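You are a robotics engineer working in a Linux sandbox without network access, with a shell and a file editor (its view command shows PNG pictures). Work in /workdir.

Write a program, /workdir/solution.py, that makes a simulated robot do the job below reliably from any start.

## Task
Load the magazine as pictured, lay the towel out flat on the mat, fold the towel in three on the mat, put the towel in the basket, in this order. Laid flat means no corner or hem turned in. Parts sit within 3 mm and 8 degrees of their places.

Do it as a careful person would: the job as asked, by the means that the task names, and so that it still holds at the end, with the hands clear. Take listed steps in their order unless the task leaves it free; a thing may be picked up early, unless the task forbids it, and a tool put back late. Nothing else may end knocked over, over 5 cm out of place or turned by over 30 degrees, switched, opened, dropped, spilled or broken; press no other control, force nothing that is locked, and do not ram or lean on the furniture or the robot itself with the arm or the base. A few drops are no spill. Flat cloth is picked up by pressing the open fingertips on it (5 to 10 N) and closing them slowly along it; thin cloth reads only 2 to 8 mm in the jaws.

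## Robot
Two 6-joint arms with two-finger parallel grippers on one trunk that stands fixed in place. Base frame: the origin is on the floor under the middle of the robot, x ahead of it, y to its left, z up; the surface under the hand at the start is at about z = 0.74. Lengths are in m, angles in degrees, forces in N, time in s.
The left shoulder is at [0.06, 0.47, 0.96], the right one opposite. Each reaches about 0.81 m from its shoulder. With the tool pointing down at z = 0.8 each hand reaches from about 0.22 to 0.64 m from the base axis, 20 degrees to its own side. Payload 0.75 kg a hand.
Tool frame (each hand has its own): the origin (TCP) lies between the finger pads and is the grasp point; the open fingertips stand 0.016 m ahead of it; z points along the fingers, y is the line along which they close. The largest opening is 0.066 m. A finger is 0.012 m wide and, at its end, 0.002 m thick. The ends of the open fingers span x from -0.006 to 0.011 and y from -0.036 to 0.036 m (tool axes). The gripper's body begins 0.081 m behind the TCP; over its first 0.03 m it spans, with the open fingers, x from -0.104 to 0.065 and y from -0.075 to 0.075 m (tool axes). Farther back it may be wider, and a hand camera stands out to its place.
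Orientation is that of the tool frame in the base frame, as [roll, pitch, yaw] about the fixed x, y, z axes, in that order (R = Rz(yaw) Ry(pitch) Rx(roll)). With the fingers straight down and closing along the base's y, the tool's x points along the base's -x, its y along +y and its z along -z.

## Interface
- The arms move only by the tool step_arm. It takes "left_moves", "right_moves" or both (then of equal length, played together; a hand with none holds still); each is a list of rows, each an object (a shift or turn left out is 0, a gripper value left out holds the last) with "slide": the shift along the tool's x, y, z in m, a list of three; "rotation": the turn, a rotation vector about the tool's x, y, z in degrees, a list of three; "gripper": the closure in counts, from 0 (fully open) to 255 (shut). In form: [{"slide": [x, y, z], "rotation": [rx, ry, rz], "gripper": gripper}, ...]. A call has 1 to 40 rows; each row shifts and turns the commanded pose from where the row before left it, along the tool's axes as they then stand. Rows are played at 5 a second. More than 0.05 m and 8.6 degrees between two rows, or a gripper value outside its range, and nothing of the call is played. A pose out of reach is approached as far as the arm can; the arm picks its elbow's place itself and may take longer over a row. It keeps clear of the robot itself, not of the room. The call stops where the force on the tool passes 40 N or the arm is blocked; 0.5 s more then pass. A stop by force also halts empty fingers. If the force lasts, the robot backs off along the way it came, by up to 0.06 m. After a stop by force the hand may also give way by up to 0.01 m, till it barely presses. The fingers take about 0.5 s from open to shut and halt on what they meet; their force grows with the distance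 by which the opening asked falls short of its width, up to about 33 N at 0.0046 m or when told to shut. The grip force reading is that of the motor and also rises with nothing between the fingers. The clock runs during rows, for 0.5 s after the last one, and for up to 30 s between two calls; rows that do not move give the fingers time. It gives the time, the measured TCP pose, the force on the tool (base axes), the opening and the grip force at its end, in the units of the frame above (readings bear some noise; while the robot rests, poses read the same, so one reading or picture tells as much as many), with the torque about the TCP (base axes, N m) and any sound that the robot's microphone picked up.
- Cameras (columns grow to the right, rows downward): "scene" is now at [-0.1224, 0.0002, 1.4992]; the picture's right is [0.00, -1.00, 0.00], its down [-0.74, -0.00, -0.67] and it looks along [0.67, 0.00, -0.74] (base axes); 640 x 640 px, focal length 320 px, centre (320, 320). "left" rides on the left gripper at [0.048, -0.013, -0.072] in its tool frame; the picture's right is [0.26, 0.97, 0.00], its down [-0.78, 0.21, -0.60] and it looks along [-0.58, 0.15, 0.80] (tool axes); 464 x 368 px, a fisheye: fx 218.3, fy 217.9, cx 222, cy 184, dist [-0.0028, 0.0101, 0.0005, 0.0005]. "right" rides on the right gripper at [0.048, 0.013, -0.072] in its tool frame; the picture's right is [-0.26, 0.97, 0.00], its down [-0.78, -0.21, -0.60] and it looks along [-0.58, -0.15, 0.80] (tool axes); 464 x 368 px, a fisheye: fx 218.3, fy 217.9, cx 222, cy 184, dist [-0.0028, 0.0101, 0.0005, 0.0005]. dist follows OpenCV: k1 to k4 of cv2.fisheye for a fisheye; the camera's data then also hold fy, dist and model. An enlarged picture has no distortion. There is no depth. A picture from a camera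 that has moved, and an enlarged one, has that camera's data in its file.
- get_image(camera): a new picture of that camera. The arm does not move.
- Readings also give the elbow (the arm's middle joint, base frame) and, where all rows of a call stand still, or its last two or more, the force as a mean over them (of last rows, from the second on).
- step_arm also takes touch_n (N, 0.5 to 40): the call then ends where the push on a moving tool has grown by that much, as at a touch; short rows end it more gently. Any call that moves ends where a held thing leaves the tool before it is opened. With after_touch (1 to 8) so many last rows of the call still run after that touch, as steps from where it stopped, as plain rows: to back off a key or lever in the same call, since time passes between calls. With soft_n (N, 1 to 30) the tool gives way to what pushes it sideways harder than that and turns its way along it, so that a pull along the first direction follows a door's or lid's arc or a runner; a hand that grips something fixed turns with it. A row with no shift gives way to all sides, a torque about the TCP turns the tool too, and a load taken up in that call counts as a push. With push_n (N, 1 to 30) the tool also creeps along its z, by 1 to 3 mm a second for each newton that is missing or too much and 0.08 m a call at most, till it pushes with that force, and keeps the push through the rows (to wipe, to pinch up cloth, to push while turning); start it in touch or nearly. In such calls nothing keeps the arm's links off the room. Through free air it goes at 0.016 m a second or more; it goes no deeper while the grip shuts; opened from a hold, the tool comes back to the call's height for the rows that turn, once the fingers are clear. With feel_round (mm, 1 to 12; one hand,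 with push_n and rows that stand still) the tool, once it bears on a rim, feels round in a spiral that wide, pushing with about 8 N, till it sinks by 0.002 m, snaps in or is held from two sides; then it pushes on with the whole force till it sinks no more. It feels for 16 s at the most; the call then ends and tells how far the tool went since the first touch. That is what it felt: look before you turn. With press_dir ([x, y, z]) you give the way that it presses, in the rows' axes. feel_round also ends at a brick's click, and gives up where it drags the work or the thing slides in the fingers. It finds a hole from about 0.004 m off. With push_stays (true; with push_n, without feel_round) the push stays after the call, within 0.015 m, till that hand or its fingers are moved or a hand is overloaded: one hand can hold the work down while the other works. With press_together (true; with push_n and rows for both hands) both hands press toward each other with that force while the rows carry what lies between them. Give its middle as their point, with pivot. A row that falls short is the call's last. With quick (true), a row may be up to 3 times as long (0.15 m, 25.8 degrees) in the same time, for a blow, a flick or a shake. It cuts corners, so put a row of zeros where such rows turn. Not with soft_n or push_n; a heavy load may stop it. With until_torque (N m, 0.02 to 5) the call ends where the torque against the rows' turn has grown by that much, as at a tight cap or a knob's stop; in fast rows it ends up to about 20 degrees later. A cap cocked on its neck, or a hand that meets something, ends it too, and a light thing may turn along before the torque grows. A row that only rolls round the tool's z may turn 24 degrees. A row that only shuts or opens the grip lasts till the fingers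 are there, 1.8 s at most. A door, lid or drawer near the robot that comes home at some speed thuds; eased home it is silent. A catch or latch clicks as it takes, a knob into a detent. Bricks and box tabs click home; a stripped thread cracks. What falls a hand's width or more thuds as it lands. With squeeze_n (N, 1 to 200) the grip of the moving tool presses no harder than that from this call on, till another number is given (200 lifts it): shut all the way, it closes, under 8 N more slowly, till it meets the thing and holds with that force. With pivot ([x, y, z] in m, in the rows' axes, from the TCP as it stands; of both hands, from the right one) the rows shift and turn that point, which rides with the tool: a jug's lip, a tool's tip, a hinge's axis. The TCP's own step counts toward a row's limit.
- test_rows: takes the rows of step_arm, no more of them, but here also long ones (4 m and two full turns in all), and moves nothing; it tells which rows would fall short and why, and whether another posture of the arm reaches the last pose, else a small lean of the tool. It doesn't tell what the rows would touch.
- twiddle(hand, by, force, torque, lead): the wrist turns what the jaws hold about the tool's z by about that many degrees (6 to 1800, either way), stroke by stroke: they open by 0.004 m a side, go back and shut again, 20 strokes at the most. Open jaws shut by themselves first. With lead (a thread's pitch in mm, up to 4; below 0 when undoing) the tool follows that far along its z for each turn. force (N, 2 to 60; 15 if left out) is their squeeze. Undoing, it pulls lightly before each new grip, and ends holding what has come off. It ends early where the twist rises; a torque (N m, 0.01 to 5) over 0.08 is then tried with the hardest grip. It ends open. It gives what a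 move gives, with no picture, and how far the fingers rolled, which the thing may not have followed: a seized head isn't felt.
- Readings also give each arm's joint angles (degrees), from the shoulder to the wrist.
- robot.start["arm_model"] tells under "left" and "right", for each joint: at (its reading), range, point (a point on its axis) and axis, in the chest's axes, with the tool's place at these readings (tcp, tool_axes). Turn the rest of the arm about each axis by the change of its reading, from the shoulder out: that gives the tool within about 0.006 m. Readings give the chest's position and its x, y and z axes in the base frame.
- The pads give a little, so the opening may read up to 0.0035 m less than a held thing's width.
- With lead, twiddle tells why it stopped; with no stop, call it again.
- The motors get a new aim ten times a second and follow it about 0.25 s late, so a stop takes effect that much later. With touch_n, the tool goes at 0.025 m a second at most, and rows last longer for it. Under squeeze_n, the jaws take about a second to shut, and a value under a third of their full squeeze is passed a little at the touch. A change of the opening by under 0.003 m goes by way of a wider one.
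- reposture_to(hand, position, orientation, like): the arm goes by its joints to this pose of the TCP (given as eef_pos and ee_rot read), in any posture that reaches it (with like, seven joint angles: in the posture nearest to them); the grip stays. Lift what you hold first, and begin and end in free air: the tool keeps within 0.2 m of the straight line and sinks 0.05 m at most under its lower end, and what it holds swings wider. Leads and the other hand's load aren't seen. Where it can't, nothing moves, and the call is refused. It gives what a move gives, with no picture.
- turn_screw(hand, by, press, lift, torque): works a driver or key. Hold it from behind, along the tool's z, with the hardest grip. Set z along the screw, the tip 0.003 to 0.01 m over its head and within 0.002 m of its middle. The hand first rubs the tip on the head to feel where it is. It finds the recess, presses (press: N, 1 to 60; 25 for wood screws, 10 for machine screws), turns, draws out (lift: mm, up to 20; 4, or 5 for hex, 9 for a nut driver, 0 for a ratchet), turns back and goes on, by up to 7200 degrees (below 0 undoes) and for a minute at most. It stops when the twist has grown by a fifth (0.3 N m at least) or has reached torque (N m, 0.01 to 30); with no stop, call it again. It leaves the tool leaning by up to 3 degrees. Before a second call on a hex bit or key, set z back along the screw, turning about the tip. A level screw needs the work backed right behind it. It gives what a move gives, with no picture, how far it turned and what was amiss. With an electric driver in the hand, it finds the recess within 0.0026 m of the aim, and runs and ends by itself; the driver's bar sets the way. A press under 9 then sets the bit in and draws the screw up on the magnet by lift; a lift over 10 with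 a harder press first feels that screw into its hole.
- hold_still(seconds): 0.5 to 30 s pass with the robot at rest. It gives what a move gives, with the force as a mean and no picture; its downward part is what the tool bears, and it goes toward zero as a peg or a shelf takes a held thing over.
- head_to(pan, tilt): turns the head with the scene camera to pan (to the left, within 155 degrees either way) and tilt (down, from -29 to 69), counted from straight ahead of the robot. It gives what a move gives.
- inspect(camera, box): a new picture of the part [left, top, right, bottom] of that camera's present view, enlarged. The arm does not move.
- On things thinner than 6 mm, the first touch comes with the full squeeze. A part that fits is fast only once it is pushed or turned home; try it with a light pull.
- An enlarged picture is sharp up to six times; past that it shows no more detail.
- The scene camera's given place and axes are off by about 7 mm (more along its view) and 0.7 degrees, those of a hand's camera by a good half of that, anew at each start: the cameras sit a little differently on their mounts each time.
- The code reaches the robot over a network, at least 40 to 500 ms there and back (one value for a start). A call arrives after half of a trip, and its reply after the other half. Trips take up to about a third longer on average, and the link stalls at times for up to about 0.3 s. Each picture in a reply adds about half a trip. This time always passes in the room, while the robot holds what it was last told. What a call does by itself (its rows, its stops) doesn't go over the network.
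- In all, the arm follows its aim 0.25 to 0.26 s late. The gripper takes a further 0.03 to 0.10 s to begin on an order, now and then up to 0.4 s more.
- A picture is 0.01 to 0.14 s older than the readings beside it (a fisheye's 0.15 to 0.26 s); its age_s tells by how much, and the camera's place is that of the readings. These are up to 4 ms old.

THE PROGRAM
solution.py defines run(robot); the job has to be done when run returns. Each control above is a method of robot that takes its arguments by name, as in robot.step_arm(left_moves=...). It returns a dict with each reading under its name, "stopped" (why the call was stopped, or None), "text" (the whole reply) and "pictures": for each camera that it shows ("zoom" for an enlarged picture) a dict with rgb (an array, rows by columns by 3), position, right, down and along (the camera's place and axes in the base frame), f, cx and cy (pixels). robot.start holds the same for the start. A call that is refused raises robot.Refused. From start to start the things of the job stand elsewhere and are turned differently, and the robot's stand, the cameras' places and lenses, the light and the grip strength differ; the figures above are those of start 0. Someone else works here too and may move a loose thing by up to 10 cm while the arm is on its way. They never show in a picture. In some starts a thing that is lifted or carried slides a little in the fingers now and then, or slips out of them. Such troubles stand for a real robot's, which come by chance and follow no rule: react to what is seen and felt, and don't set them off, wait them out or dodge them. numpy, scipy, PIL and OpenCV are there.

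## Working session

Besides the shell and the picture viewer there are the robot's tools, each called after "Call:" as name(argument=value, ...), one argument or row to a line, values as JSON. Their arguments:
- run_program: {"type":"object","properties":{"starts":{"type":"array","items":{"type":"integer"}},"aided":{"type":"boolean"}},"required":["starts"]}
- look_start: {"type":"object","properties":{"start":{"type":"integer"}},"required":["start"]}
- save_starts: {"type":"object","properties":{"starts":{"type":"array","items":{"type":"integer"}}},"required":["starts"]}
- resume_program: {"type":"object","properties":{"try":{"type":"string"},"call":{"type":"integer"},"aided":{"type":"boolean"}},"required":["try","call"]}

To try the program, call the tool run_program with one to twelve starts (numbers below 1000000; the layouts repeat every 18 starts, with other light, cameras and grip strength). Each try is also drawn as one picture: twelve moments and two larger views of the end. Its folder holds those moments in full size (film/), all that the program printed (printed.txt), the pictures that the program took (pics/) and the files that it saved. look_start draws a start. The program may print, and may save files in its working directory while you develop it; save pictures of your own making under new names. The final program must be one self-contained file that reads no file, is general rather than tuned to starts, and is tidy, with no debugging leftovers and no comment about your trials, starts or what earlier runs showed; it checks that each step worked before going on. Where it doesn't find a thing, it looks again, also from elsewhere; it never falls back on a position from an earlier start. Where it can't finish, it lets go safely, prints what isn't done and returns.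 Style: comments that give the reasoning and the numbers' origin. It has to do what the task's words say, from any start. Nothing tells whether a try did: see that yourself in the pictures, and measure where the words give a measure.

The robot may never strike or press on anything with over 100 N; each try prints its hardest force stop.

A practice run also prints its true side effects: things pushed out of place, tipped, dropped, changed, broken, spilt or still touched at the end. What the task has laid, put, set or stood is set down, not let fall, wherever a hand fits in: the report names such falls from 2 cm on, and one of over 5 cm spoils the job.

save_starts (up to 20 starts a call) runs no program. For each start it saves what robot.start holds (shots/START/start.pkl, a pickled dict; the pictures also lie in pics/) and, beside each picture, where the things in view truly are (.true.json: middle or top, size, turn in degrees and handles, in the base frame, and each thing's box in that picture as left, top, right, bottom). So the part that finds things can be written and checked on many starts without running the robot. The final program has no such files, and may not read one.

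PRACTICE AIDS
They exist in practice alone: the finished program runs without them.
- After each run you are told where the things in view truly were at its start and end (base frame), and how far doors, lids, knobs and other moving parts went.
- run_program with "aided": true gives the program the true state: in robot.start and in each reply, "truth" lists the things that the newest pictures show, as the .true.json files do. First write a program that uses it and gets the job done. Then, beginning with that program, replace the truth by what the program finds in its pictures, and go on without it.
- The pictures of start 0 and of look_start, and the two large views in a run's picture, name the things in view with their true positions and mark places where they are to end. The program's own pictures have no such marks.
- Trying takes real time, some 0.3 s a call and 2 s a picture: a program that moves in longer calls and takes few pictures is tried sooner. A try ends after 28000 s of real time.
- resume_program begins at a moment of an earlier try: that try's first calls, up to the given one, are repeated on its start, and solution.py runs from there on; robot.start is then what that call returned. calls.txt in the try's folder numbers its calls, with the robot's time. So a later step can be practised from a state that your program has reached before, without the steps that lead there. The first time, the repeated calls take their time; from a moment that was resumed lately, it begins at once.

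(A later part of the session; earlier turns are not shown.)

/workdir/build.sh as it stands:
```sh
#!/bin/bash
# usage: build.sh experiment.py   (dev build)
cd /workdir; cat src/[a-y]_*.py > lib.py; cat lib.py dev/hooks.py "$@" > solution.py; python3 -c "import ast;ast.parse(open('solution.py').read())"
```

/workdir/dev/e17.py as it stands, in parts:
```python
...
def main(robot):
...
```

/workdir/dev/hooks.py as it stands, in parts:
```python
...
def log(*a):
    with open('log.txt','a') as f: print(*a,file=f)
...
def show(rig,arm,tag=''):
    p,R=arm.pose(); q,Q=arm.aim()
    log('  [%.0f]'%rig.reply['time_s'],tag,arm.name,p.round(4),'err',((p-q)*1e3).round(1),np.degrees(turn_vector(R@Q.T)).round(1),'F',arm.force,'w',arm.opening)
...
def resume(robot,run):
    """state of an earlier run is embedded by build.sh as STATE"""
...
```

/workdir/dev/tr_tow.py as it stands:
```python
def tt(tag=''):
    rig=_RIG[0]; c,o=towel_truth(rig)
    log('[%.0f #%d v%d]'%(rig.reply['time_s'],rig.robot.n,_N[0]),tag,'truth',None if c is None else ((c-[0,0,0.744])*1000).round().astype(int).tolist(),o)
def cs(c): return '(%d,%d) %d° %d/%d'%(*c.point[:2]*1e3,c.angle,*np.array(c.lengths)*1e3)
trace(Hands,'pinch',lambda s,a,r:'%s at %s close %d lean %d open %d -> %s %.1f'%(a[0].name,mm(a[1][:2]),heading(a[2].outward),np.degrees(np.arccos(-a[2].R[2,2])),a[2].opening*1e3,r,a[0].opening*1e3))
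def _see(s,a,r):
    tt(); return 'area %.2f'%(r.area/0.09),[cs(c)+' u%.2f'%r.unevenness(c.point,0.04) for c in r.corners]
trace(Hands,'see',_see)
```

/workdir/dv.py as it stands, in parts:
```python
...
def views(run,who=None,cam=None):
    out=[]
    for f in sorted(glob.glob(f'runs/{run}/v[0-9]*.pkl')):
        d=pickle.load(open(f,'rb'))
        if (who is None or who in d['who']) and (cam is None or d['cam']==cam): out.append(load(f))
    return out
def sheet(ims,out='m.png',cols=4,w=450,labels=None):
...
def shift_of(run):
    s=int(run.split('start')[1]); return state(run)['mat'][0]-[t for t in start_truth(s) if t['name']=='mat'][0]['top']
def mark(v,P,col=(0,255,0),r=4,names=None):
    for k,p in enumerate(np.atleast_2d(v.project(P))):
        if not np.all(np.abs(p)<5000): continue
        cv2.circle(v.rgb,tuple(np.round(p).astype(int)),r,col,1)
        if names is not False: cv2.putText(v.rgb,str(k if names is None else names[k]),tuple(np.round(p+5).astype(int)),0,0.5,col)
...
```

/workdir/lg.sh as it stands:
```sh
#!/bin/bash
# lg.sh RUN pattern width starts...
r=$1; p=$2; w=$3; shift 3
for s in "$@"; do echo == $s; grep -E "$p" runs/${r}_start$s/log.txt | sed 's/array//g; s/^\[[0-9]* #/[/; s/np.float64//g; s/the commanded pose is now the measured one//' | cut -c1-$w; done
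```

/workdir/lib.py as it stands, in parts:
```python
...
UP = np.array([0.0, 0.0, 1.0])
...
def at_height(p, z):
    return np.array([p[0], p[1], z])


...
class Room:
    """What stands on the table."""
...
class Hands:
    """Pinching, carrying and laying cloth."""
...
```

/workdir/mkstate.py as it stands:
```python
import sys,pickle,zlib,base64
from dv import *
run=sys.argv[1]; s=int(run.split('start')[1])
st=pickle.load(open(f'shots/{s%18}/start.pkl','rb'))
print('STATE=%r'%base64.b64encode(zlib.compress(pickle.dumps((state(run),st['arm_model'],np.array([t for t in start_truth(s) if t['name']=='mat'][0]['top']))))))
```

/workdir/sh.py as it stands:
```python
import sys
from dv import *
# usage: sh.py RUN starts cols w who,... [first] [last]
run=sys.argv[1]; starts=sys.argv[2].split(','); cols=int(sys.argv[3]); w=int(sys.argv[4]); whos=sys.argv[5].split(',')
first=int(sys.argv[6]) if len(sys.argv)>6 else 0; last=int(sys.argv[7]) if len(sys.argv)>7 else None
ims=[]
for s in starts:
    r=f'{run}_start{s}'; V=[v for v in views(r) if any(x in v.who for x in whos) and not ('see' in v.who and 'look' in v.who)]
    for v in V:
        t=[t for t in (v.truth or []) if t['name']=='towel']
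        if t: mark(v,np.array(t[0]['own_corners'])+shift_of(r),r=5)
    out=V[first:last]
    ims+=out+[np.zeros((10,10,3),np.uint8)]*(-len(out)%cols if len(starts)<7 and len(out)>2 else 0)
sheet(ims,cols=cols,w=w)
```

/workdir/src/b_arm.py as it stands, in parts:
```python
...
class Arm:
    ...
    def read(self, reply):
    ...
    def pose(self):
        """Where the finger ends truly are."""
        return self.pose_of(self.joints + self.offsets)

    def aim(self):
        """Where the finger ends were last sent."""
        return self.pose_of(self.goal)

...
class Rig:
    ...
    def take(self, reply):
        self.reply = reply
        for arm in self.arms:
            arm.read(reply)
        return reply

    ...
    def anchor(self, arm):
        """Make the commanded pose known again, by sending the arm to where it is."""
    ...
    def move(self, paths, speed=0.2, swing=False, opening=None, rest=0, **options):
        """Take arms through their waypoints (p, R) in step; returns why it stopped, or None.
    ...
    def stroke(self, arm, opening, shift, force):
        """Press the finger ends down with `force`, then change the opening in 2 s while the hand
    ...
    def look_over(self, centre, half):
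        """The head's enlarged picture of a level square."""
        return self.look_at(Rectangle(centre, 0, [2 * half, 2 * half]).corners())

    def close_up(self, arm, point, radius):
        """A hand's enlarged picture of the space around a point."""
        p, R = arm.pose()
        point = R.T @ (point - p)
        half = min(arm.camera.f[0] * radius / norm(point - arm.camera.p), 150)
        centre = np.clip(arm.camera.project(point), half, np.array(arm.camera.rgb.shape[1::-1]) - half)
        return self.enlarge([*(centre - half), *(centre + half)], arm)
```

Call:
run_program(
  starts=[0,2,5,8,12,11],
  aided=true,
)

```text
start 0: the program ran to its end; ended at 287 s after 126 calls; force stops 0; side effects: none; picture: runs/018_start0/film.png
truly, at the start (base frame, m): plain weld tip middle [0.448, 0.213, 0.751], turned 18.0 degrees; plain weld tip middle [0.493, 0.367, 0.751], turned -99.0 degrees; plain weld tip middle [0.407, 0.33, 0.751], turned 72.0 degrees; plain weld tip middle [0.455, 0.5, 0.751], turned 86.0 degrees; plain weld tip middle [0.417, 0.292, 0.751], turned 19.0 degrees; coated weld tip middle [0.507, 0.185, 0.751], turned -117.0 degrees; coated weld tip middle [0.344, 0.35, 0.751], turned -109.0 degrees; coated weld tip middle [0.396, 0.485, 0.751], turned -16.0 degrees; coated weld tip middle [0.432, 0.372, 0.751], turned 55.0 degrees; coated weld tip middle [0.478, 0.319, 0.751], turned 169.0 degrees; magazine cover middle [0.62, 0.415, 0.75], turned 9.0 degrees; towel middle [0.464, -0.33, 0.759], its own corners [[0.489, -0.303, 0.741], [0.511, -0.411, 0.741], [0.496, -0.441, 0.748], [0.361, -0.245, 0.741]], 35% lying open; mat top [0.52, -0.025, 0.744], turned -90.0 degrees; basket top [0.672, -0.422, 0.744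], turned -93.0 degrees
truly, at the end (base frame, m): plain weld tip middle [0.448, 0.213, 0.751], turned 18.0 degrees; plain weld tip middle [0.493, 0.367, 0.751], turned -99.0 degrees; plain weld tip middle [0.407, 0.33, 0.751], turned 72.0 degrees; plain weld tip middle [0.455, 0.5, 0.751], turned 86.0 degrees; plain weld tip middle [0.417, 0.292, 0.751], turned 19.0 degrees; coated weld tip middle [0.507, 0.185, 0.751], turned -117.0 degrees; coated weld tip middle [0.344, 0.35, 0.751], turned -109.0 degrees; coated weld tip middle [0.396, 0.485, 0.751], turned -16.0 degrees; coated weld tip middle [0.432, 0.372, 0.751], turned 55.0 degrees; coated weld tip middle [0.478, 0.319, 0.751], turned 169.0 degrees; magazine cover middle [0.62, 0.415, 0.75], turned 9.0 degrees; towel middle [0.525, -0.027, 0.746], its own corners [[0.664, 0.12, 0.745], [0.427, 0.119, 0.745], [0.426, -0.173, 0.745], [0.632, -0.142, 0.767]], 89% lying open; mat top [0.52, -0.025, 0.744], turned -90.0 degrees; basket top [0.672, -0.422, 0.744], turned -93.0 degrees
wall 527

start 2: the program ran to its end; ended at 237 s after 130 calls; force stops 0; side effects: none; picture: runs/018_start2/film.png
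truly, at the start (base frame, m): plain weld tip middle [0.353, 0.07, 0.751], turned 127.0 degrees; plain weld tip middle [0.391, 0.183, 0.751], turned -98.0 degrees; plain weld tip middle [0.344, 0.342, 0.751], turned -110.0 degrees; plain weld tip middle [0.34, 0.113, 0.751], turned 18.0 degrees; plain weld tip middle [0.462, 0.268, 0.751], turned 86.0 degrees; coated weld tip middle [0.299, 0.155, 0.751], turned 98.0 degrees; coated weld tip middle [0.442, 0.042, 0.751], turned -164.0 degrees; coated weld tip middle [0.31, 0.06, 0.751], turned -6.0 degrees; coated weld tip middle [0.344, 0.159, 0.751], turned 90.0 degrees; coated weld tip middle [0.615, 0.192, 0.751], turned 85.0 degrees; magazine cover middle [0.57, 0.309, 0.75], turned 13.0 degrees; towel middle [0.374, -0.55, 0.758], its own corners [[0.44, -0.538, 0.741], [0.385, -0.653, 0.742], [0.353, -0.672, 0.768], [0.353, -0.489, 0.741]], 34% lying open; mat top [0.47, -0.175, 0.744], turned -90.0 degrees; basket top [0.651, -0.55, 0.744], turned -95.0 degrees
truly, at the end (base frame, m): plain weld tip middle [0.353, 0.07, 0.751], turned 127.0 degrees; plain weld tip middle [0.391, 0.183, 0.751], turned -98.0 degrees; plain weld tip middle [0.344, 0.342, 0.751], turned -110.0 degrees; plain weld tip middle [0.34, 0.113, 0.751], turned 18.0 degrees; plain weld tip middle [0.462, 0.268, 0.751], turned 86.0 degrees; coated weld tip middle [0.299, 0.155, 0.751], turned 98.0 degrees; coated weld tip middle [0.443, 0.048, 0.751], turned -164.0 degrees; coated weld tip middle [0.311, 0.062, 0.751], turned -11.0 degrees; coated weld tip middle [0.344, 0.159, 0.751], turned 90.0 degrees; magazine cover middle [0.57, 0.309, 0.75], turned 13.0 degrees; towel middle [0.475, -0.179, 0.748], its own corners [[0.367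, -0.045, 0.745], [0.611, -0.036, 0.754], [0.615, -0.329, 0.745], [0.376, -0.299, 0.745]], 85% lying open; mat top [0.47, -0.175, 0.744], turned -90.0 degrees; basket top [0.651, -0.55, 0.744], turned -95.0 degrees
wall 477

start 5: the program ran to its end; ended at 274 s after 141 calls; force stops 0; side effects: none; picture: runs/018_start5/film.png
truly, at the start (base frame, m): plain weld tip middle [0.389, 0.132, 0.751], turned -145.0 degrees; plain weld tip middle [0.304, 0.164, 0.751], turned 139.0 degrees; plain weld tip middle [0.282, 0.103, 0.751], turned 98.0 degrees; plain weld tip middle [0.272, 0.254, 0.751], turned -67.0 degrees; plain weld tip middle [0.345, 0.191, 0.751], turned 173.0 degrees; coated weld tip middle [0.348, 0.143, 0.751], turned -19.0 degrees; coated weld tip middle [0.336, 0.352, 0.751], turned 48.0 degrees; coated weld tip middle [0.281, 0.217, 0.751], turned 81.0 degrees; coated weld tip middle [0.283, 0.3, 0.751], turned -116.0 degrees; coated weld tip middle [0.33, 0.309, 0.751], turned 51.0 degrees; magazine cover middle [0.489, 0.378, 0.75], turned -173.0 degrees; towel middle [0.385, -0.507, 0.76], its own corners [[0.385, -0.482, 0.741], [0.403, -0.596, 0.741], [0.406, -0.61, 0.743], [0.316, -0.433, 0.745]], 29% lying open; mat top [0.42, -0.125, 0.744], turned -90.0 degrees; basket top [0.564, -0.529, 0.744], turned -85.0 degrees
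truly, at the end (base frame, m): plain weld tip middle [0.389, 0.132, 0.751], turned -145.0 degrees; plain weld tip middle [0.304, 0.164, 0.751], turned 139.0 degrees; plain weld tip middle [0.282, 0.103, 0.751], turned 98.0 degrees; plain weld tip middle [0.272, 0.254, 0.751], turned -67.0 degrees; plain weld tip middle [0.345, 0.191, 0.751], turned 173.0 degrees; coated weld tip middle [0.348, 0.143, 0.751], turned -19.0 degrees; coated weld tip middle [0.336, 0.352, 0.751], turned 48.0 degrees; coated weld tip middle [0.281, 0.217, 0.751], turned 81.0 degrees; coated weld tip middle [0.283, 0.3, 0.751], turned -116.0 degrees; coated weld tip middle [0.33, 0.309, 0.751], turned 51.0 degrees; magazine cover middle [0.489, 0.378, 0.75], turned -173.0 degrees; towel middle [0.391, -0.142, 0.754], its own corners [[0.561, -0.057, 0.746], [0.436, -0.174, 0.745], [0.33, -0.263, 0.751], [0.308, -0.029, 0.745]], 49% lying open; mat top [0.42, -0.125, 0.744], turned -90.0 degrees; basket top [0.564, -0.529, 0.744], turned -85.0 degrees
wall 585

start 8: the program crashed; ended at 164 s after 80 calls; force stops 0; side effects: mg towel is still touched; picture: runs/018_start8/film.png
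truly, at the start (base frame, m): plain weld tip middle [0.367, 0.072, 0.751], turned 4.0 degrees; plain weld tip middle [0.26, 0.442, 0.751], turned 58.0 degrees; plain weld tip middle [0.288, 0.188, 0.751], turned 12.0 degrees; plain weld tip middle [0.293, 0.254, 0.751], turned 110.0 degrees; plain weld tip middle [0.279, 0.098, 0.751], turned 110.0 degrees; coated weld tip middle [0.268, 0.358, 0.751], turned 131.0 degrees; coated weld tip middle [0.434, 0.419, 0.751], turned 133.0 degrees; coated weld tip middle [0.396, 0.156, 0.751], turned -138.0 degrees; coated weld tip middle [0.388, 0.112, 0.751], turned -144.0 degrees; coated weld tip middle [0.25, 0.145, 0.751], turned -117.0 degrees; magazine cover middle [0.601, 0.309, 0.75], turned -152.0 degrees; towel middle [0.351, -0.501, 0.759], its own corners [[0.407, -0.472, 0.741], [0.331, -0.597, 0.741], [0.306, -0.621, 0.747], [0.32, -0.372, 0.743]], 35% lying open; mat top [0.42, -0.125, 0.744], turned -90.0 degrees; basket top [0.715, -0.447, 0.744], turned -82.0 degrees
truly, at the end (base frame, m): plain weld tip middle [0.367, 0.072, 0.751], turned 4.0 degrees; plain weld tip middle [0.26, 0.442, 0.751], turned 58.0 degrees; plain weld tip middle [0.288, 0.188, 0.751], turned 12.0 degrees; plain weld tip middle [0.293, 0.254, 0.751], turned 110.0 degrees; plain weld tip middle [0.279, 0.098, 0.751], turned 110.0 degrees; coated weld tip middle [0.268, 0.358, 0.751], turned 131.0 degrees; coated weld tip middle [0.396, 0.156, 0.751], turned -138.0 degrees; coated weld tip middle [0.388, 0.112, 0.751], turned -144.0 degrees; coated weld tip middle [0.25, 0.145, 0.751], turned -117.0 degrees; magazine cover middle [0.601, 0.309, 0.75], turned -152.0 degrees; towel middle [0.368, -0.172, 0.753], its own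 corners [[0.378, -0.1, 0.745], [0.38, 0.001, 0.748], [0.359, -0.115, 0.745], [0.359, -0.326, 0.759]], 53% lying open; mat top [0.42, -0.125, 0.744], turned -90.0 degrees; basket top [0.715, -0.447, 0.744], turned -82.0 degrees; leaflet middle [0.751, -0.026, 0.873], turned -90.0 degrees; basket middle [0.715, -0.447, 0.76], turned -82.0 degrees
wall 254
Traceback (most recent call last):
  File "solution.py", line 1739, in run
    try: main(robot)
         ~~~~^^^^^^^
  File "solution.py", line 1801, in main
    if not H.take(free,c,heading(c.legs[0]),90,np.clip(c.lengths[0]-0.015,0.05,0.08)): return print('no Q')
           ~~~~~~^^^^^^^^^^^^^^^^^^^^^^^^^^^^^^^^^^^^^^^^^^^^^^^^^^^^^^^^^^^^^^^^^^^^
  File "solution.py", line 1608, in take
    if self.pinch(arm, place(R, opening), Grip(R, opening, corner.inward)):
       ~~~~~~~~~~^^^^^^^^^^^^^^^^^^^^^^^^^^^^^^^^^^^^^^^^^^^^^^^^^^^^^^^^^
  File "solution.py", line 1698, in g
    r=f(s,*a,**k); log('[%.0f #%d v%d]'%(_RIG[0].reply['time_s'],_RIG[0].robot.n,_N[0]),name,fmt(s,a,r)); return r
  File "solution.py", line 1583, in pinch
    rig.go(arm, p + shift + 0.02 * UP, grip.R, speed=0.06, rest=1)
    ~~~~~~^^^^^^^^^^^^^^^^^^^^^^^^^^^^^^^^^^^^^^^^^^^^^^^^^^^^^^^^
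  File "solution.py", line 435, in go
    return self.move({arm: [(p, arm.aim()[1] if R is None else R)]}, **options)
           ~~~~~~~~~^^^^^^^^^^^^^^^^^^^^^^^^^^^^^^^^^^^^^^^^^^^^^^^^^^^^^^^^^^^
  File "solution.py", line 423, in move
    sweep = np.abs(self.leg(arm, start, end, 1 if swing else 6, swing)[-1] - start).max()
                   ~~~~~~~~^^^^^^^^^^^^^^^^^^^^^^^^^^^^^^^^^^^^^^^^^^^
  File "solution.py", line 409, in leg
    path.append(arm.solve(p0 + share * (end[0] - p0), R0 @ turn(share * spin), path[-1]))
                ~~~~~~~~~^^^^^^^^^^^^^^^^^^^^^^^^^^^^^^^^^^^^^^^^^^^^^^^^^^^^^^^^^^^^^^^
  File "solution.py", line 306, in solve
    raise OutOfReach("a joint of the %s arm is at its end" % self.name)
<run_path>.OutOfReach: a joint of the left arm is at its end

start 12: the program crashed; ended at 126 s after 71 calls; force stops 0; side effects: mg towel is still touched; picture: runs/018_start12/film.png
truly, at the start (base frame, m): plain weld tip middle [0.592, 0.374, 0.751], turned -171.0 degrees; plain weld tip middle [0.618, 0.328, 0.751], turned 44.0 degrees; plain weld tip middle [0.461, 0.468, 0.751], turned 170.0 degrees; plain weld tip middle [0.562, 0.465, 0.751], turned 171.0 degrees; plain weld tip middle [0.515, 0.436, 0.751], turned 6.0 degrees; coated weld tip middle [0.436, 0.27, 0.751], turned 121.0 degrees; coated weld tip middle [0.478, 0.231, 0.751], turned -17.0 degrees; coated weld tip middle [0.412, 0.15, 0.751], turned -105.0 degrees; coated weld tip middle [0.428, 0.228, 0.751], turned -52.0 degrees; coated weld tip middle [0.45, 0.352, 0.751], turned -47.0 degrees; magazine cover middle [0.699, 0.447, 0.75], turned -59.0 degrees; towel middle [0.484, -0.377, 0.758], its own corners [[0.477, -0.354, 0.741], [0.525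, -0.459, 0.741], [0.521, -0.489, 0.747], [0.403, -0.283, 0.741]], 32% lying open; mat top [0.57, -0.075, 0.744], turned -90.0 degrees; basket top [0.686, -0.462, 0.744], turned -89.0 degrees
truly, at the end (base frame, m): plain weld tip middle [0.592, 0.374, 0.751], turned -171.0 degrees; plain weld tip middle [0.618, 0.328, 0.751], turned 44.0 degrees; coated weld tip middle [0.412, 0.15, 0.751], turned -105.0 degrees; coated weld tip middle [0.428, 0.228, 0.751], turned -52.0 degrees; magazine cover middle [0.699, 0.447, 0.75], turned -59.0 degrees; towel middle [0.423, -0.176, 0.75], its own corners [[0.534, -0.097, 0.755], [0.349, -0.003, 0.741], [0.477, -0.113, 0.745], [0.448, -0.328, 0.757]], 53% lying open; mat top [0.57, -0.075, 0.744], turned -90.0 degrees; basket middle [0.686, -0.462, 0.76], turned -89.0 degrees
wall 204
Traceback (most recent call last):
  File "solution.py", line 1739, in run
    try: main(robot)
         ~~~~^^^^^^^
  File "solution.py", line 1801, in main
    if not H.take(free,c,heading(c.legs[0]),90,np.clip(c.lengths[0]-0.015,0.05,0.08)): return print('no Q')
           ~~~~~~^^^^^^^^^^^^^^^^^^^^^^^^^^^^^^^^^^^^^^^^^^^^^^^^^^^^^^^^^^^^^^^^^^^^
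  File "solution.py", line 1608, in take
    if self.pinch(arm, place(R, opening), Grip(R, opening, corner.inward)):
       ~~~~~~~~~~^^^^^^^^^^^^^^^^^^^^^^^^^^^^^^^^^^^^^^^^^^^^^^^^^^^^^^^^^
  File "solution.py", line 1698, in g
    r=f(s,*a,**k); log('[%.0f #%d v%d]'%(_RIG[0].reply['time_s'],_RIG[0].robot.n,_N[0]),name,fmt(s,a,r)); return r
  File "solution.py", line 1583, in pinch
    rig.go(arm, p + shift + 0.02 * UP, grip.R, speed=0.06, rest=1)
    ~~~~~~^^^^^^^^^^^^^^^^^^^^^^^^^^^^^^^^^^^^^^^^^^^^^^^^^^^^^^^^
  File "solution.py", line 435, in go
    return self.move({arm: [(p, arm.aim()[1] if R is None else R)]}, **options)
           ~~~~~~~~~^^^^^^^^^^^^^^^^^^^^^^^^^^^^^^^^^^^^^^^^^^^^^^^^^^^^^^^^^^^
  File "solution.py", line 423, in move
    sweep = np.abs(self.leg(arm, start, end, 1 if swing else 6, swing)[-1] - start).max()
                   ~~~~~~~~^^^^^^^^^^^^^^^^^^^^^^^^^^^^^^^^^^^^^^^^^^^
  File "solution.py", line 409, in leg
    path.append(arm.solve(p0 + share * (end[0] - p0), R0 @ turn(share * spin), path[-1]))
                ~~~~~~~~~^^^^^^^^^^^^^^^^^^^^^^^^^^^^^^^^^^^^^^^^^^^^^^^^^^^^^^^^^^^^^^^
  File "solution.py", line 306, in solve
    raise OutOfReach("a joint of the %s arm is at its end" % self.name)
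<run_path>.OutOfReach: a joint of the left arm is at its end

start 11: the program crashed; ended at 144 s after 81 calls; force stops 0; side effects: mg towel is still touched; picture: runs/018_start11/film.png
truly, at the start (base frame, m): plain weld tip middle [0.37, 0.199, 0.751], turned -57.0 degrees; plain weld tip middle [0.412, 0.217, 0.751], turned 79.0 degrees; plain weld tip middle [0.235, 0.23, 0.751], turned 74.0 degrees; plain weld tip middle [0.359, 0.452, 0.751], turned -42.0 degrees; plain weld tip middle [0.58, 0.264, 0.751], turned 52.0 degrees; coated weld tip middle [0.451, 0.344, 0.751], turned -42.0 degrees; coated weld tip middle [0.362, 0.283, 0.751], turned -54.0 degrees; coated weld tip middle [0.337, 0.566, 0.751], turned -60.0 degrees; coated weld tip middle [0.29, 0.21, 0.751], turned -107.0 degrees; coated weld tip middle [0.393, 0.41, 0.751], turned -45.0 degrees; magazine cover middle [0.558, 0.476, 0.75], turned -10.0 degrees; towel middle [0.375, -0.376, 0.757], its own corners [[0.398, -0.369, 0.741], [0.386, -0.491, 0.741], [0.31, -0.486, 0.741], [0.34, -0.285, 0.741]], 37% lying open; mat top [0.42, -0.025, 0.744], turned -90.0 degrees; basket top [0.617, -0.42, 0.744], turned -66.0 degrees; basket middle [0.617, -0.42, 0.76], turned -66.0 degrees
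truly, at the end (base frame, m): plain weld tip middle [0.37, 0.199, 0.751], turned -57.0 degrees; plain weld tip middle [0.412, 0.217, 0.751], turned 79.0 degrees; plain weld tip middle [0.235, 0.23, 0.751], turned 74.0 degrees; coated weld tip middle [0.362, 0.283, 0.751], turned -54.0 degrees; coated weld tip middle [0.29, 0.21, 0.751], turned -107.0 degrees; magazine cover middle [0.558, 0.476, 0.75], turned -10.0 degrees; towel middle [0.361, -0.164, 0.754], its own corners [[0.392, -0.106, 0.745], [0.339, -0.332, 0.741], [0.309, -0.131, 0.747], [0.334, 0.007, 0.757]], 48% lying open; mat top [0.42, -0.025, 0.744], turned -90.0 degrees; basket top [0.617, -0.42, 0.744], turned -66.0 degrees; basket middle [0.617, -0.42, 0.76], turned -66.0 degrees; leaflet middle [0.747, 0.157, 0.873], turned -92.0 degrees
wall 272
Traceback (most recent call last):
  File "solution.py", line 1739, in run
    try: main(robot)
         ~~~~^^^^^^^
  File "solution.py", line 1801, in main
    if not H.take(free,c,heading(c.legs[0]),90,np.clip(c.lengths[0]-0.015,0.05,0.08)): return print('no Q')
           ~~~~~~^^^^^^^^^^^^^^^^^^^^^^^^^^^^^^^^^^^^^^^^^^^^^^^^^^^^^^^^^^^^^^^^^^^^
  File "solution.py", line 1608, in take
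    if self.pinch(arm, place(R, opening), Grip(R, opening, corner.inward)):
       ~~~~~~~~~~^^^^^^^^^^^^^^^^^^^^^^^^^^^^^^^^^^^^^^^^^^^^^^^^^^^^^^^^^
  File "solution.py", line 1698, in g
    r=f(s,*a,**k); log('[%.0f #%d v%d]'%(_RIG[0].reply['time_s'],_RIG[0].robot.n,_N[0]),name,fmt(s,a,r)); return r
  File "solution.py", line 1583, in pinch
    rig.go(arm, p + shift + 0.02 * UP, grip.R, speed=0.06, rest=1)
    ~~~~~~^^^^^^^^^^^^^^^^^^^^^^^^^^^^^^^^^^^^^^^^^^^^^^^^^^^^^^^^
  File "solution.py", line 435, in go
    return self.move({arm: [(p, arm.aim()[1] if R is None else R)]}, **options)
           ~~~~~~~~~^^^^^^^^^^^^^^^^^^^^^^^^^^^^^^^^^^^^^^^^^^^^^^^^^^^^^^^^^^^
  File "solution.py", line 423, in move
    sweep = np.abs(self.leg(arm, start, end, 1 if swing else 6, swing)[-1] - start).max()
                   ~~~~~~~~^^^^^^^^^^^^^^^^^^^^^^^^^^^^^^^^^^^^^^^^^^^
  File "solution.py", line 409, in leg
    path.append(arm.solve(p0 + share * (end[0] - p0), R0 @ turn(share * spin), path[-1]))
                ~~~~~~~~~^^^^^^^^^^^^^^^^^^^^^^^^^^^^^^^^^^^^^^^^^^^^^^^^^^^^^^^^^^^^^^^
  File "solution.py", line 306, in solve
    raise OutOfReach("a joint of the %s arm is at its end" % self.name)
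<run_path>.OutOfReach: a joint of the left arm is at its end
```

```bash
cd /workdir; python3 - <<'E'
f='dev/hooks.py'; s=open(f).read()
s=s.replace("    try: main(robot)\n    finally:","    try: main(robot)\n    except Exception as e:\n        import traceback; log(traceback.format_exc()); print('EXC',repr(e),[f.name for f in traceback.extract_tb(e.__traceback__)][2:])\n    finally:")
open(f,'w').write(s)
E
./lg.sh 018 "pinch|^tip|^A[QB]|^B|^hem|^width|^call|stopped|short" 120 0 2 5 8 | head -80; python3 sh.py 018 0,2,5 7 280 see,spread 1
```

```text
== 0
[59 v26] pinch right at [ 378.8 -265.2] close 131 lean 0 open 36 -> True 1.9
tip (254,-28) 59° 52/15 0.3426654847018453
tip (225,-92) 76° 89/45 0.3019253403178015
[77 v31] pinch left at [ 428.1 -127.3] close 15 lean 48 open 36 -> True 1.7
AB 0.20757580974943843
call 91
hem 91.9952198638434 ['(329,140) 92° 264/116', '(339,-152) 104° 47/249']
[99 v35] pinch left at [351.4 132.5] close -178 lean 0 open 36 -> True 2.4
[107 v36] pinch right at [ 354.5 -139.3] close -178 lean 0 open 36 -> True 2.4
width 0.27067142748017026
call 114
call 126
== 2
[59 v26] pinch right at [ 358. -659.] close -77 lean 0 open 36 -> False 0.0
[68 v27] pinch right at [ 340.5 -651.5] close -77 lean 0 open 46 -> True 2.7
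tip (308,15) 41° 56/45 0.3600685582479823
[81 v30] pinch left at [424.1 -97.1] close 6 lean 27 open 36 -> True 2.7
AB 0.24524831499356664
call 95
hem 70.60419984199602 ['(411,37) 85° 78/124', '(328,-197) 89° 92/141']
[103 v34] pinch left at [432.8  19.6] close 160 lean 0 open 36 -> True 2.2
[111 v35] pinch right at [ 354.5 -203.4] close 160 lean 0 open 36 -> True 2.2
width 0.2357536727726315
call 118
call 130
== 5
  [100] {'stopped': 'stopped in row 3 (right hand): the held thing left the tool; '}
[60 v26] pinch right at [ 386.7 -584.2] close -68 lean 0 open 36 -> False 0.0
[69 v27] pinch right at [ 392.7 -577.6] close -68 lean 0 open 46 -> True 4.4
tip (382,-67) 117° 43/4 0.2729584914421694
tip (415,-88) 78° 107/17 0.2557846311545681
tip (443,-70) 91° 113/95 0.2821114798729646
[92 v34] pinch left at [418.5 -82.3] close 13 lean 27 open 36 -> True 4.2
AB 0.25822907593400574
call 106
hem 113.63063022278996 ['(404,-26) 133° 108/30', '(490,-220) 155° 75/54']
[114 v38] pinch left at [421.5 -44.2] close -156 lean 19 open 36 -> True 2.1
[122 v39] pinch right at [ 505.8 -201.4] close -156 lean 0 open 36 -> True 3.1
width 0.1774293021554455
call 129
call 141
== 8
[59 v26] pinch right at [ 317.5 -405.6] close 87 lean 0 open 36 -> True 2.6
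tip (348,22) 88° 186/105 0.36186651692466104
[72 v29] pinch left at [394.1 -44.1] close 167 lean 19 open 36 -> False 0.0
```

View /workdir/m.png

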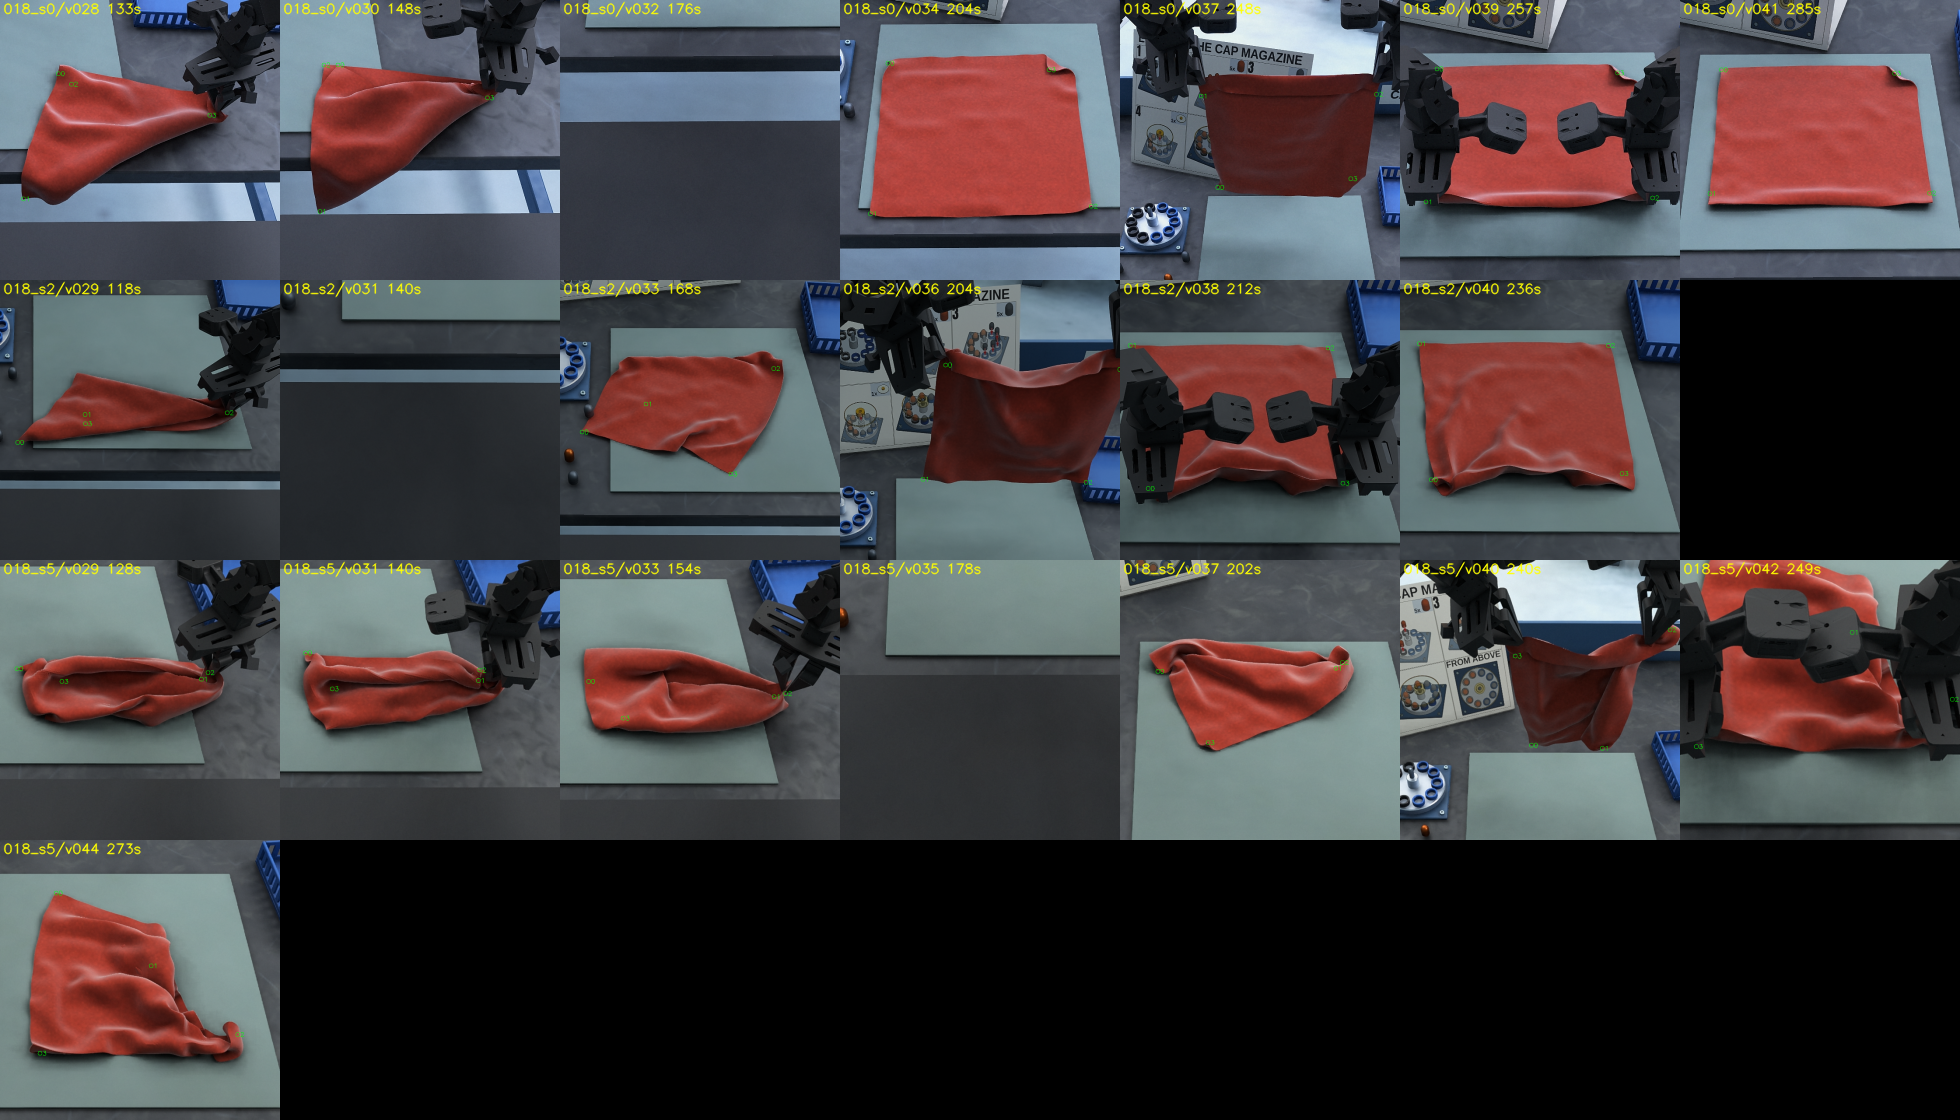

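```bash
cd /workdir; python3 mkstate.py 018_start0 > dev/st.py; cat > dev/e18.py <<'E'
def peek(rig,*arms):
    for a in arms:
        p=a.pose()[0]; rig.close_up(a,p,0.05)
    rig.look_over(at_height((rig.left.pose()[0]+rig.right.pose()[0])/2,0.745),0.17); tt()
def rub(rig,arms,shift,force=4,n=8):
    for a in arms:
        rows=[{"slide":[0.,0.,0.]}]*5+[{"slide":(a.tcp[1].T@shift/n).tolist()}]*n+[{"slide":[0.,0.,0.]}]*2
        moves=locals().get('moves',{}); moves[a.name+'_moves']=rows
    rig.take(rig.robot.step_arm(**moves,push_n=force))
    for a in arms: rig.anchor(a); show(rig,a,'rub')
def main(robot):
    rig,mat=resume(robot,0); room=Room(rig,mat) if 0 else type('R',(),dict(mat=mat))(); H=Hands(rig,room); L,Rr=rig.arms
    X=np.array([1.,0,0]); P={a:a.aim() for a in rig.arms}
    peek(rig,L,Rr)
    rig.move({a:[(P[a][0]-0.035*X+0.045*UP,P[a][1])] for a in rig.arms},speed=0.06,rest=2); peek(rig,L,Rr)
    rig.move({a:[(at_height(P[a][0],0.751),P[a][1])] for a in rig.arms},speed=0.05); peek(rig,L,Rr)
    for a in rig.arms: rig.stroke(a,0.04,-0.02*X,4); show(rig,a)
    peek(rig,L,Rr)
    rub(rig,rig.arms,-0.025*X); peek(rig,L,Rr)
    for k in range(2): rig.move({a:[(at_height(a.aim()[0],0.85),P[a][1])] for a in rig.arms})
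    peek(rig,L,Rr)
E
./build.sh dev/st.py dev/tr_tow.py dev/e18.py
```

```text
(no output)
```

Call:
resume_program(
  try="018_start0",
  call=114,
  aided=true,
)

```text
start 0: the program ran to its end; ended at 303 s after 35 calls; force stops 0; side effects: none; picture: runs/019_start0/film.png
truly, at the start (base frame, m): plain weld tip middle [0.448, 0.213, 0.751], turned 18.0 degrees; plain weld tip middle [0.493, 0.367, 0.751], turned -99.0 degrees; plain weld tip middle [0.407, 0.33, 0.751], turned 72.0 degrees; plain weld tip middle [0.455, 0.5, 0.751], turned 86.0 degrees; plain weld tip middle [0.417, 0.292, 0.751], turned 19.0 degrees; coated weld tip middle [0.507, 0.185, 0.751], turned -117.0 degrees; coated weld tip middle [0.344, 0.35, 0.751], turned -109.0 degrees; coated weld tip middle [0.396, 0.485, 0.751], turned -16.0 degrees; coated weld tip middle [0.432, 0.372, 0.751], turned 55.0 degrees; coated weld tip middle [0.478, 0.319, 0.751], turned 169.0 degrees; magazine cover middle [0.62, 0.415, 0.75], turned 9.0 degrees; towel middle [0.464, -0.33, 0.759], its own corners [[0.489, -0.303, 0.741], [0.511, -0.411, 0.741], [0.496, -0.441, 0.748], [0.361, -0.245, 0.741]], 35% lying open; mat top [0.52, -0.025, 0.744], turned -90.0 degrees; basket top [0.672, -0.422, 0.744], turned -93.0 degrees
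truly, at the end (base frame, m): plain weld tip middle [0.448, 0.213, 0.751], turned 18.0 degrees; plain weld tip middle [0.493, 0.367, 0.751], turned -99.0 degrees; plain weld tip middle [0.407, 0.33, 0.751], turned 72.0 degrees; plain weld tip middle [0.455, 0.5, 0.751], turned 86.0 degrees; plain weld tip middle [0.417, 0.292, 0.751], turned 19.0 degrees; coated weld tip middle [0.507, 0.185, 0.751], turned -117.0 degrees; coated weld tip middle [0.344, 0.35, 0.751], turned -109.0 degrees; coated weld tip middle [0.396, 0.485, 0.751], turned -16.0 degrees; coated weld tip middle [0.432, 0.372, 0.751], turned 55.0 degrees; coated weld tip middle [0.478, 0.319, 0.751], turned 169.0 degrees; magazine cover middle [0.62, 0.415, 0.75], turned 9.0 degrees; towel middle [0.487, -0.029, 0.746], its own corners [[0.618, 0.118, 0.745], [0.378, 0.111, 0.749], [0.387, -0.171, 0.75], [0.585, -0.143, 0.767]], 78% lying open; mat top [0.52, -0.025, 0.744], turned -90.0 degrees; basket top [0.672, -0.422, 0.744], turned -93.0 degrees; basket middle [0.672, -0.422, 0.76], turned -93.0 degrees; leaflet middle [0.858, 0.13, 0.873], turned -107.0 degrees
wall 110
```

```bash
cd /workdir; cut -c1-170 runs/019_start0/log.txt; python3 - <<'E'
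from dv import *
V=views('019_start0','peek'); r='019_start0'
for v in V:
    t=[t for t in (v.truth or []) if t['name']=='towel']
    if t: mark(v,np.array(t[0]['own_corners'])+shift_of(r),r=5)
sheet(V[0::3]+V[1::3]+V[2::3],cols=6,w=330)
E
```

```text
[264 #6 v4]  truth [[664, 123, 1], [419, 120, 1], [423, -169, 1], [633, -139, 23]] 0.87
[269 #10 v7]  truth [[618, 121, 1], [374, 119, 43], [376, -169, 43], [585, -140, 23]] 0.85
[273 #14 v10]  truth [[618, 121, 1], [405, 114, 17], [403, -164, 9], [585, -140, 23]] 0.77
  [281]  left [0.4101 0.1108 0.7478] err [0.7 0.3 0.3] [-0.1 -0.   0.1] F [-2.3  1.9 -0.6] w 0.0398
  [287]  right [ 0.4097 -0.1566  0.7488] err [-0.5 -0.2  0.4] [-0.2  0.2  0. ] F [-5.6 -4.8 -1.8] w 0.0403
[287 #21 v13]  truth [[618, 121, 1], [379, 117, 1], [381, -166, 1], [585, -140, 23]] 0.79
  [295] rub left [0.4047 0.1068 0.749 ] err [ 0.5 -0.3  0.6] [-0.1 -0.1 -0.1] F [-0.1  1.3  1. ] w 0.0398
  [296] rub right [ 0.4049 -0.1542  0.7499] err [-0.3 -0.1  0.3] [-0.2  0.1  0. ] F [-4.5 -3.5 -1.2] w 0.0403
[296 #27 v16]  truth [[618, 121, 1], [375, 114, 1], [375, -165, 1], [585, -140, 23]] 0.79
[301 #32 v19]  truth [[618, 121, 1], [378, 114, 5], [387, -168, 6], [585, -140, 23]] 0.78
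```

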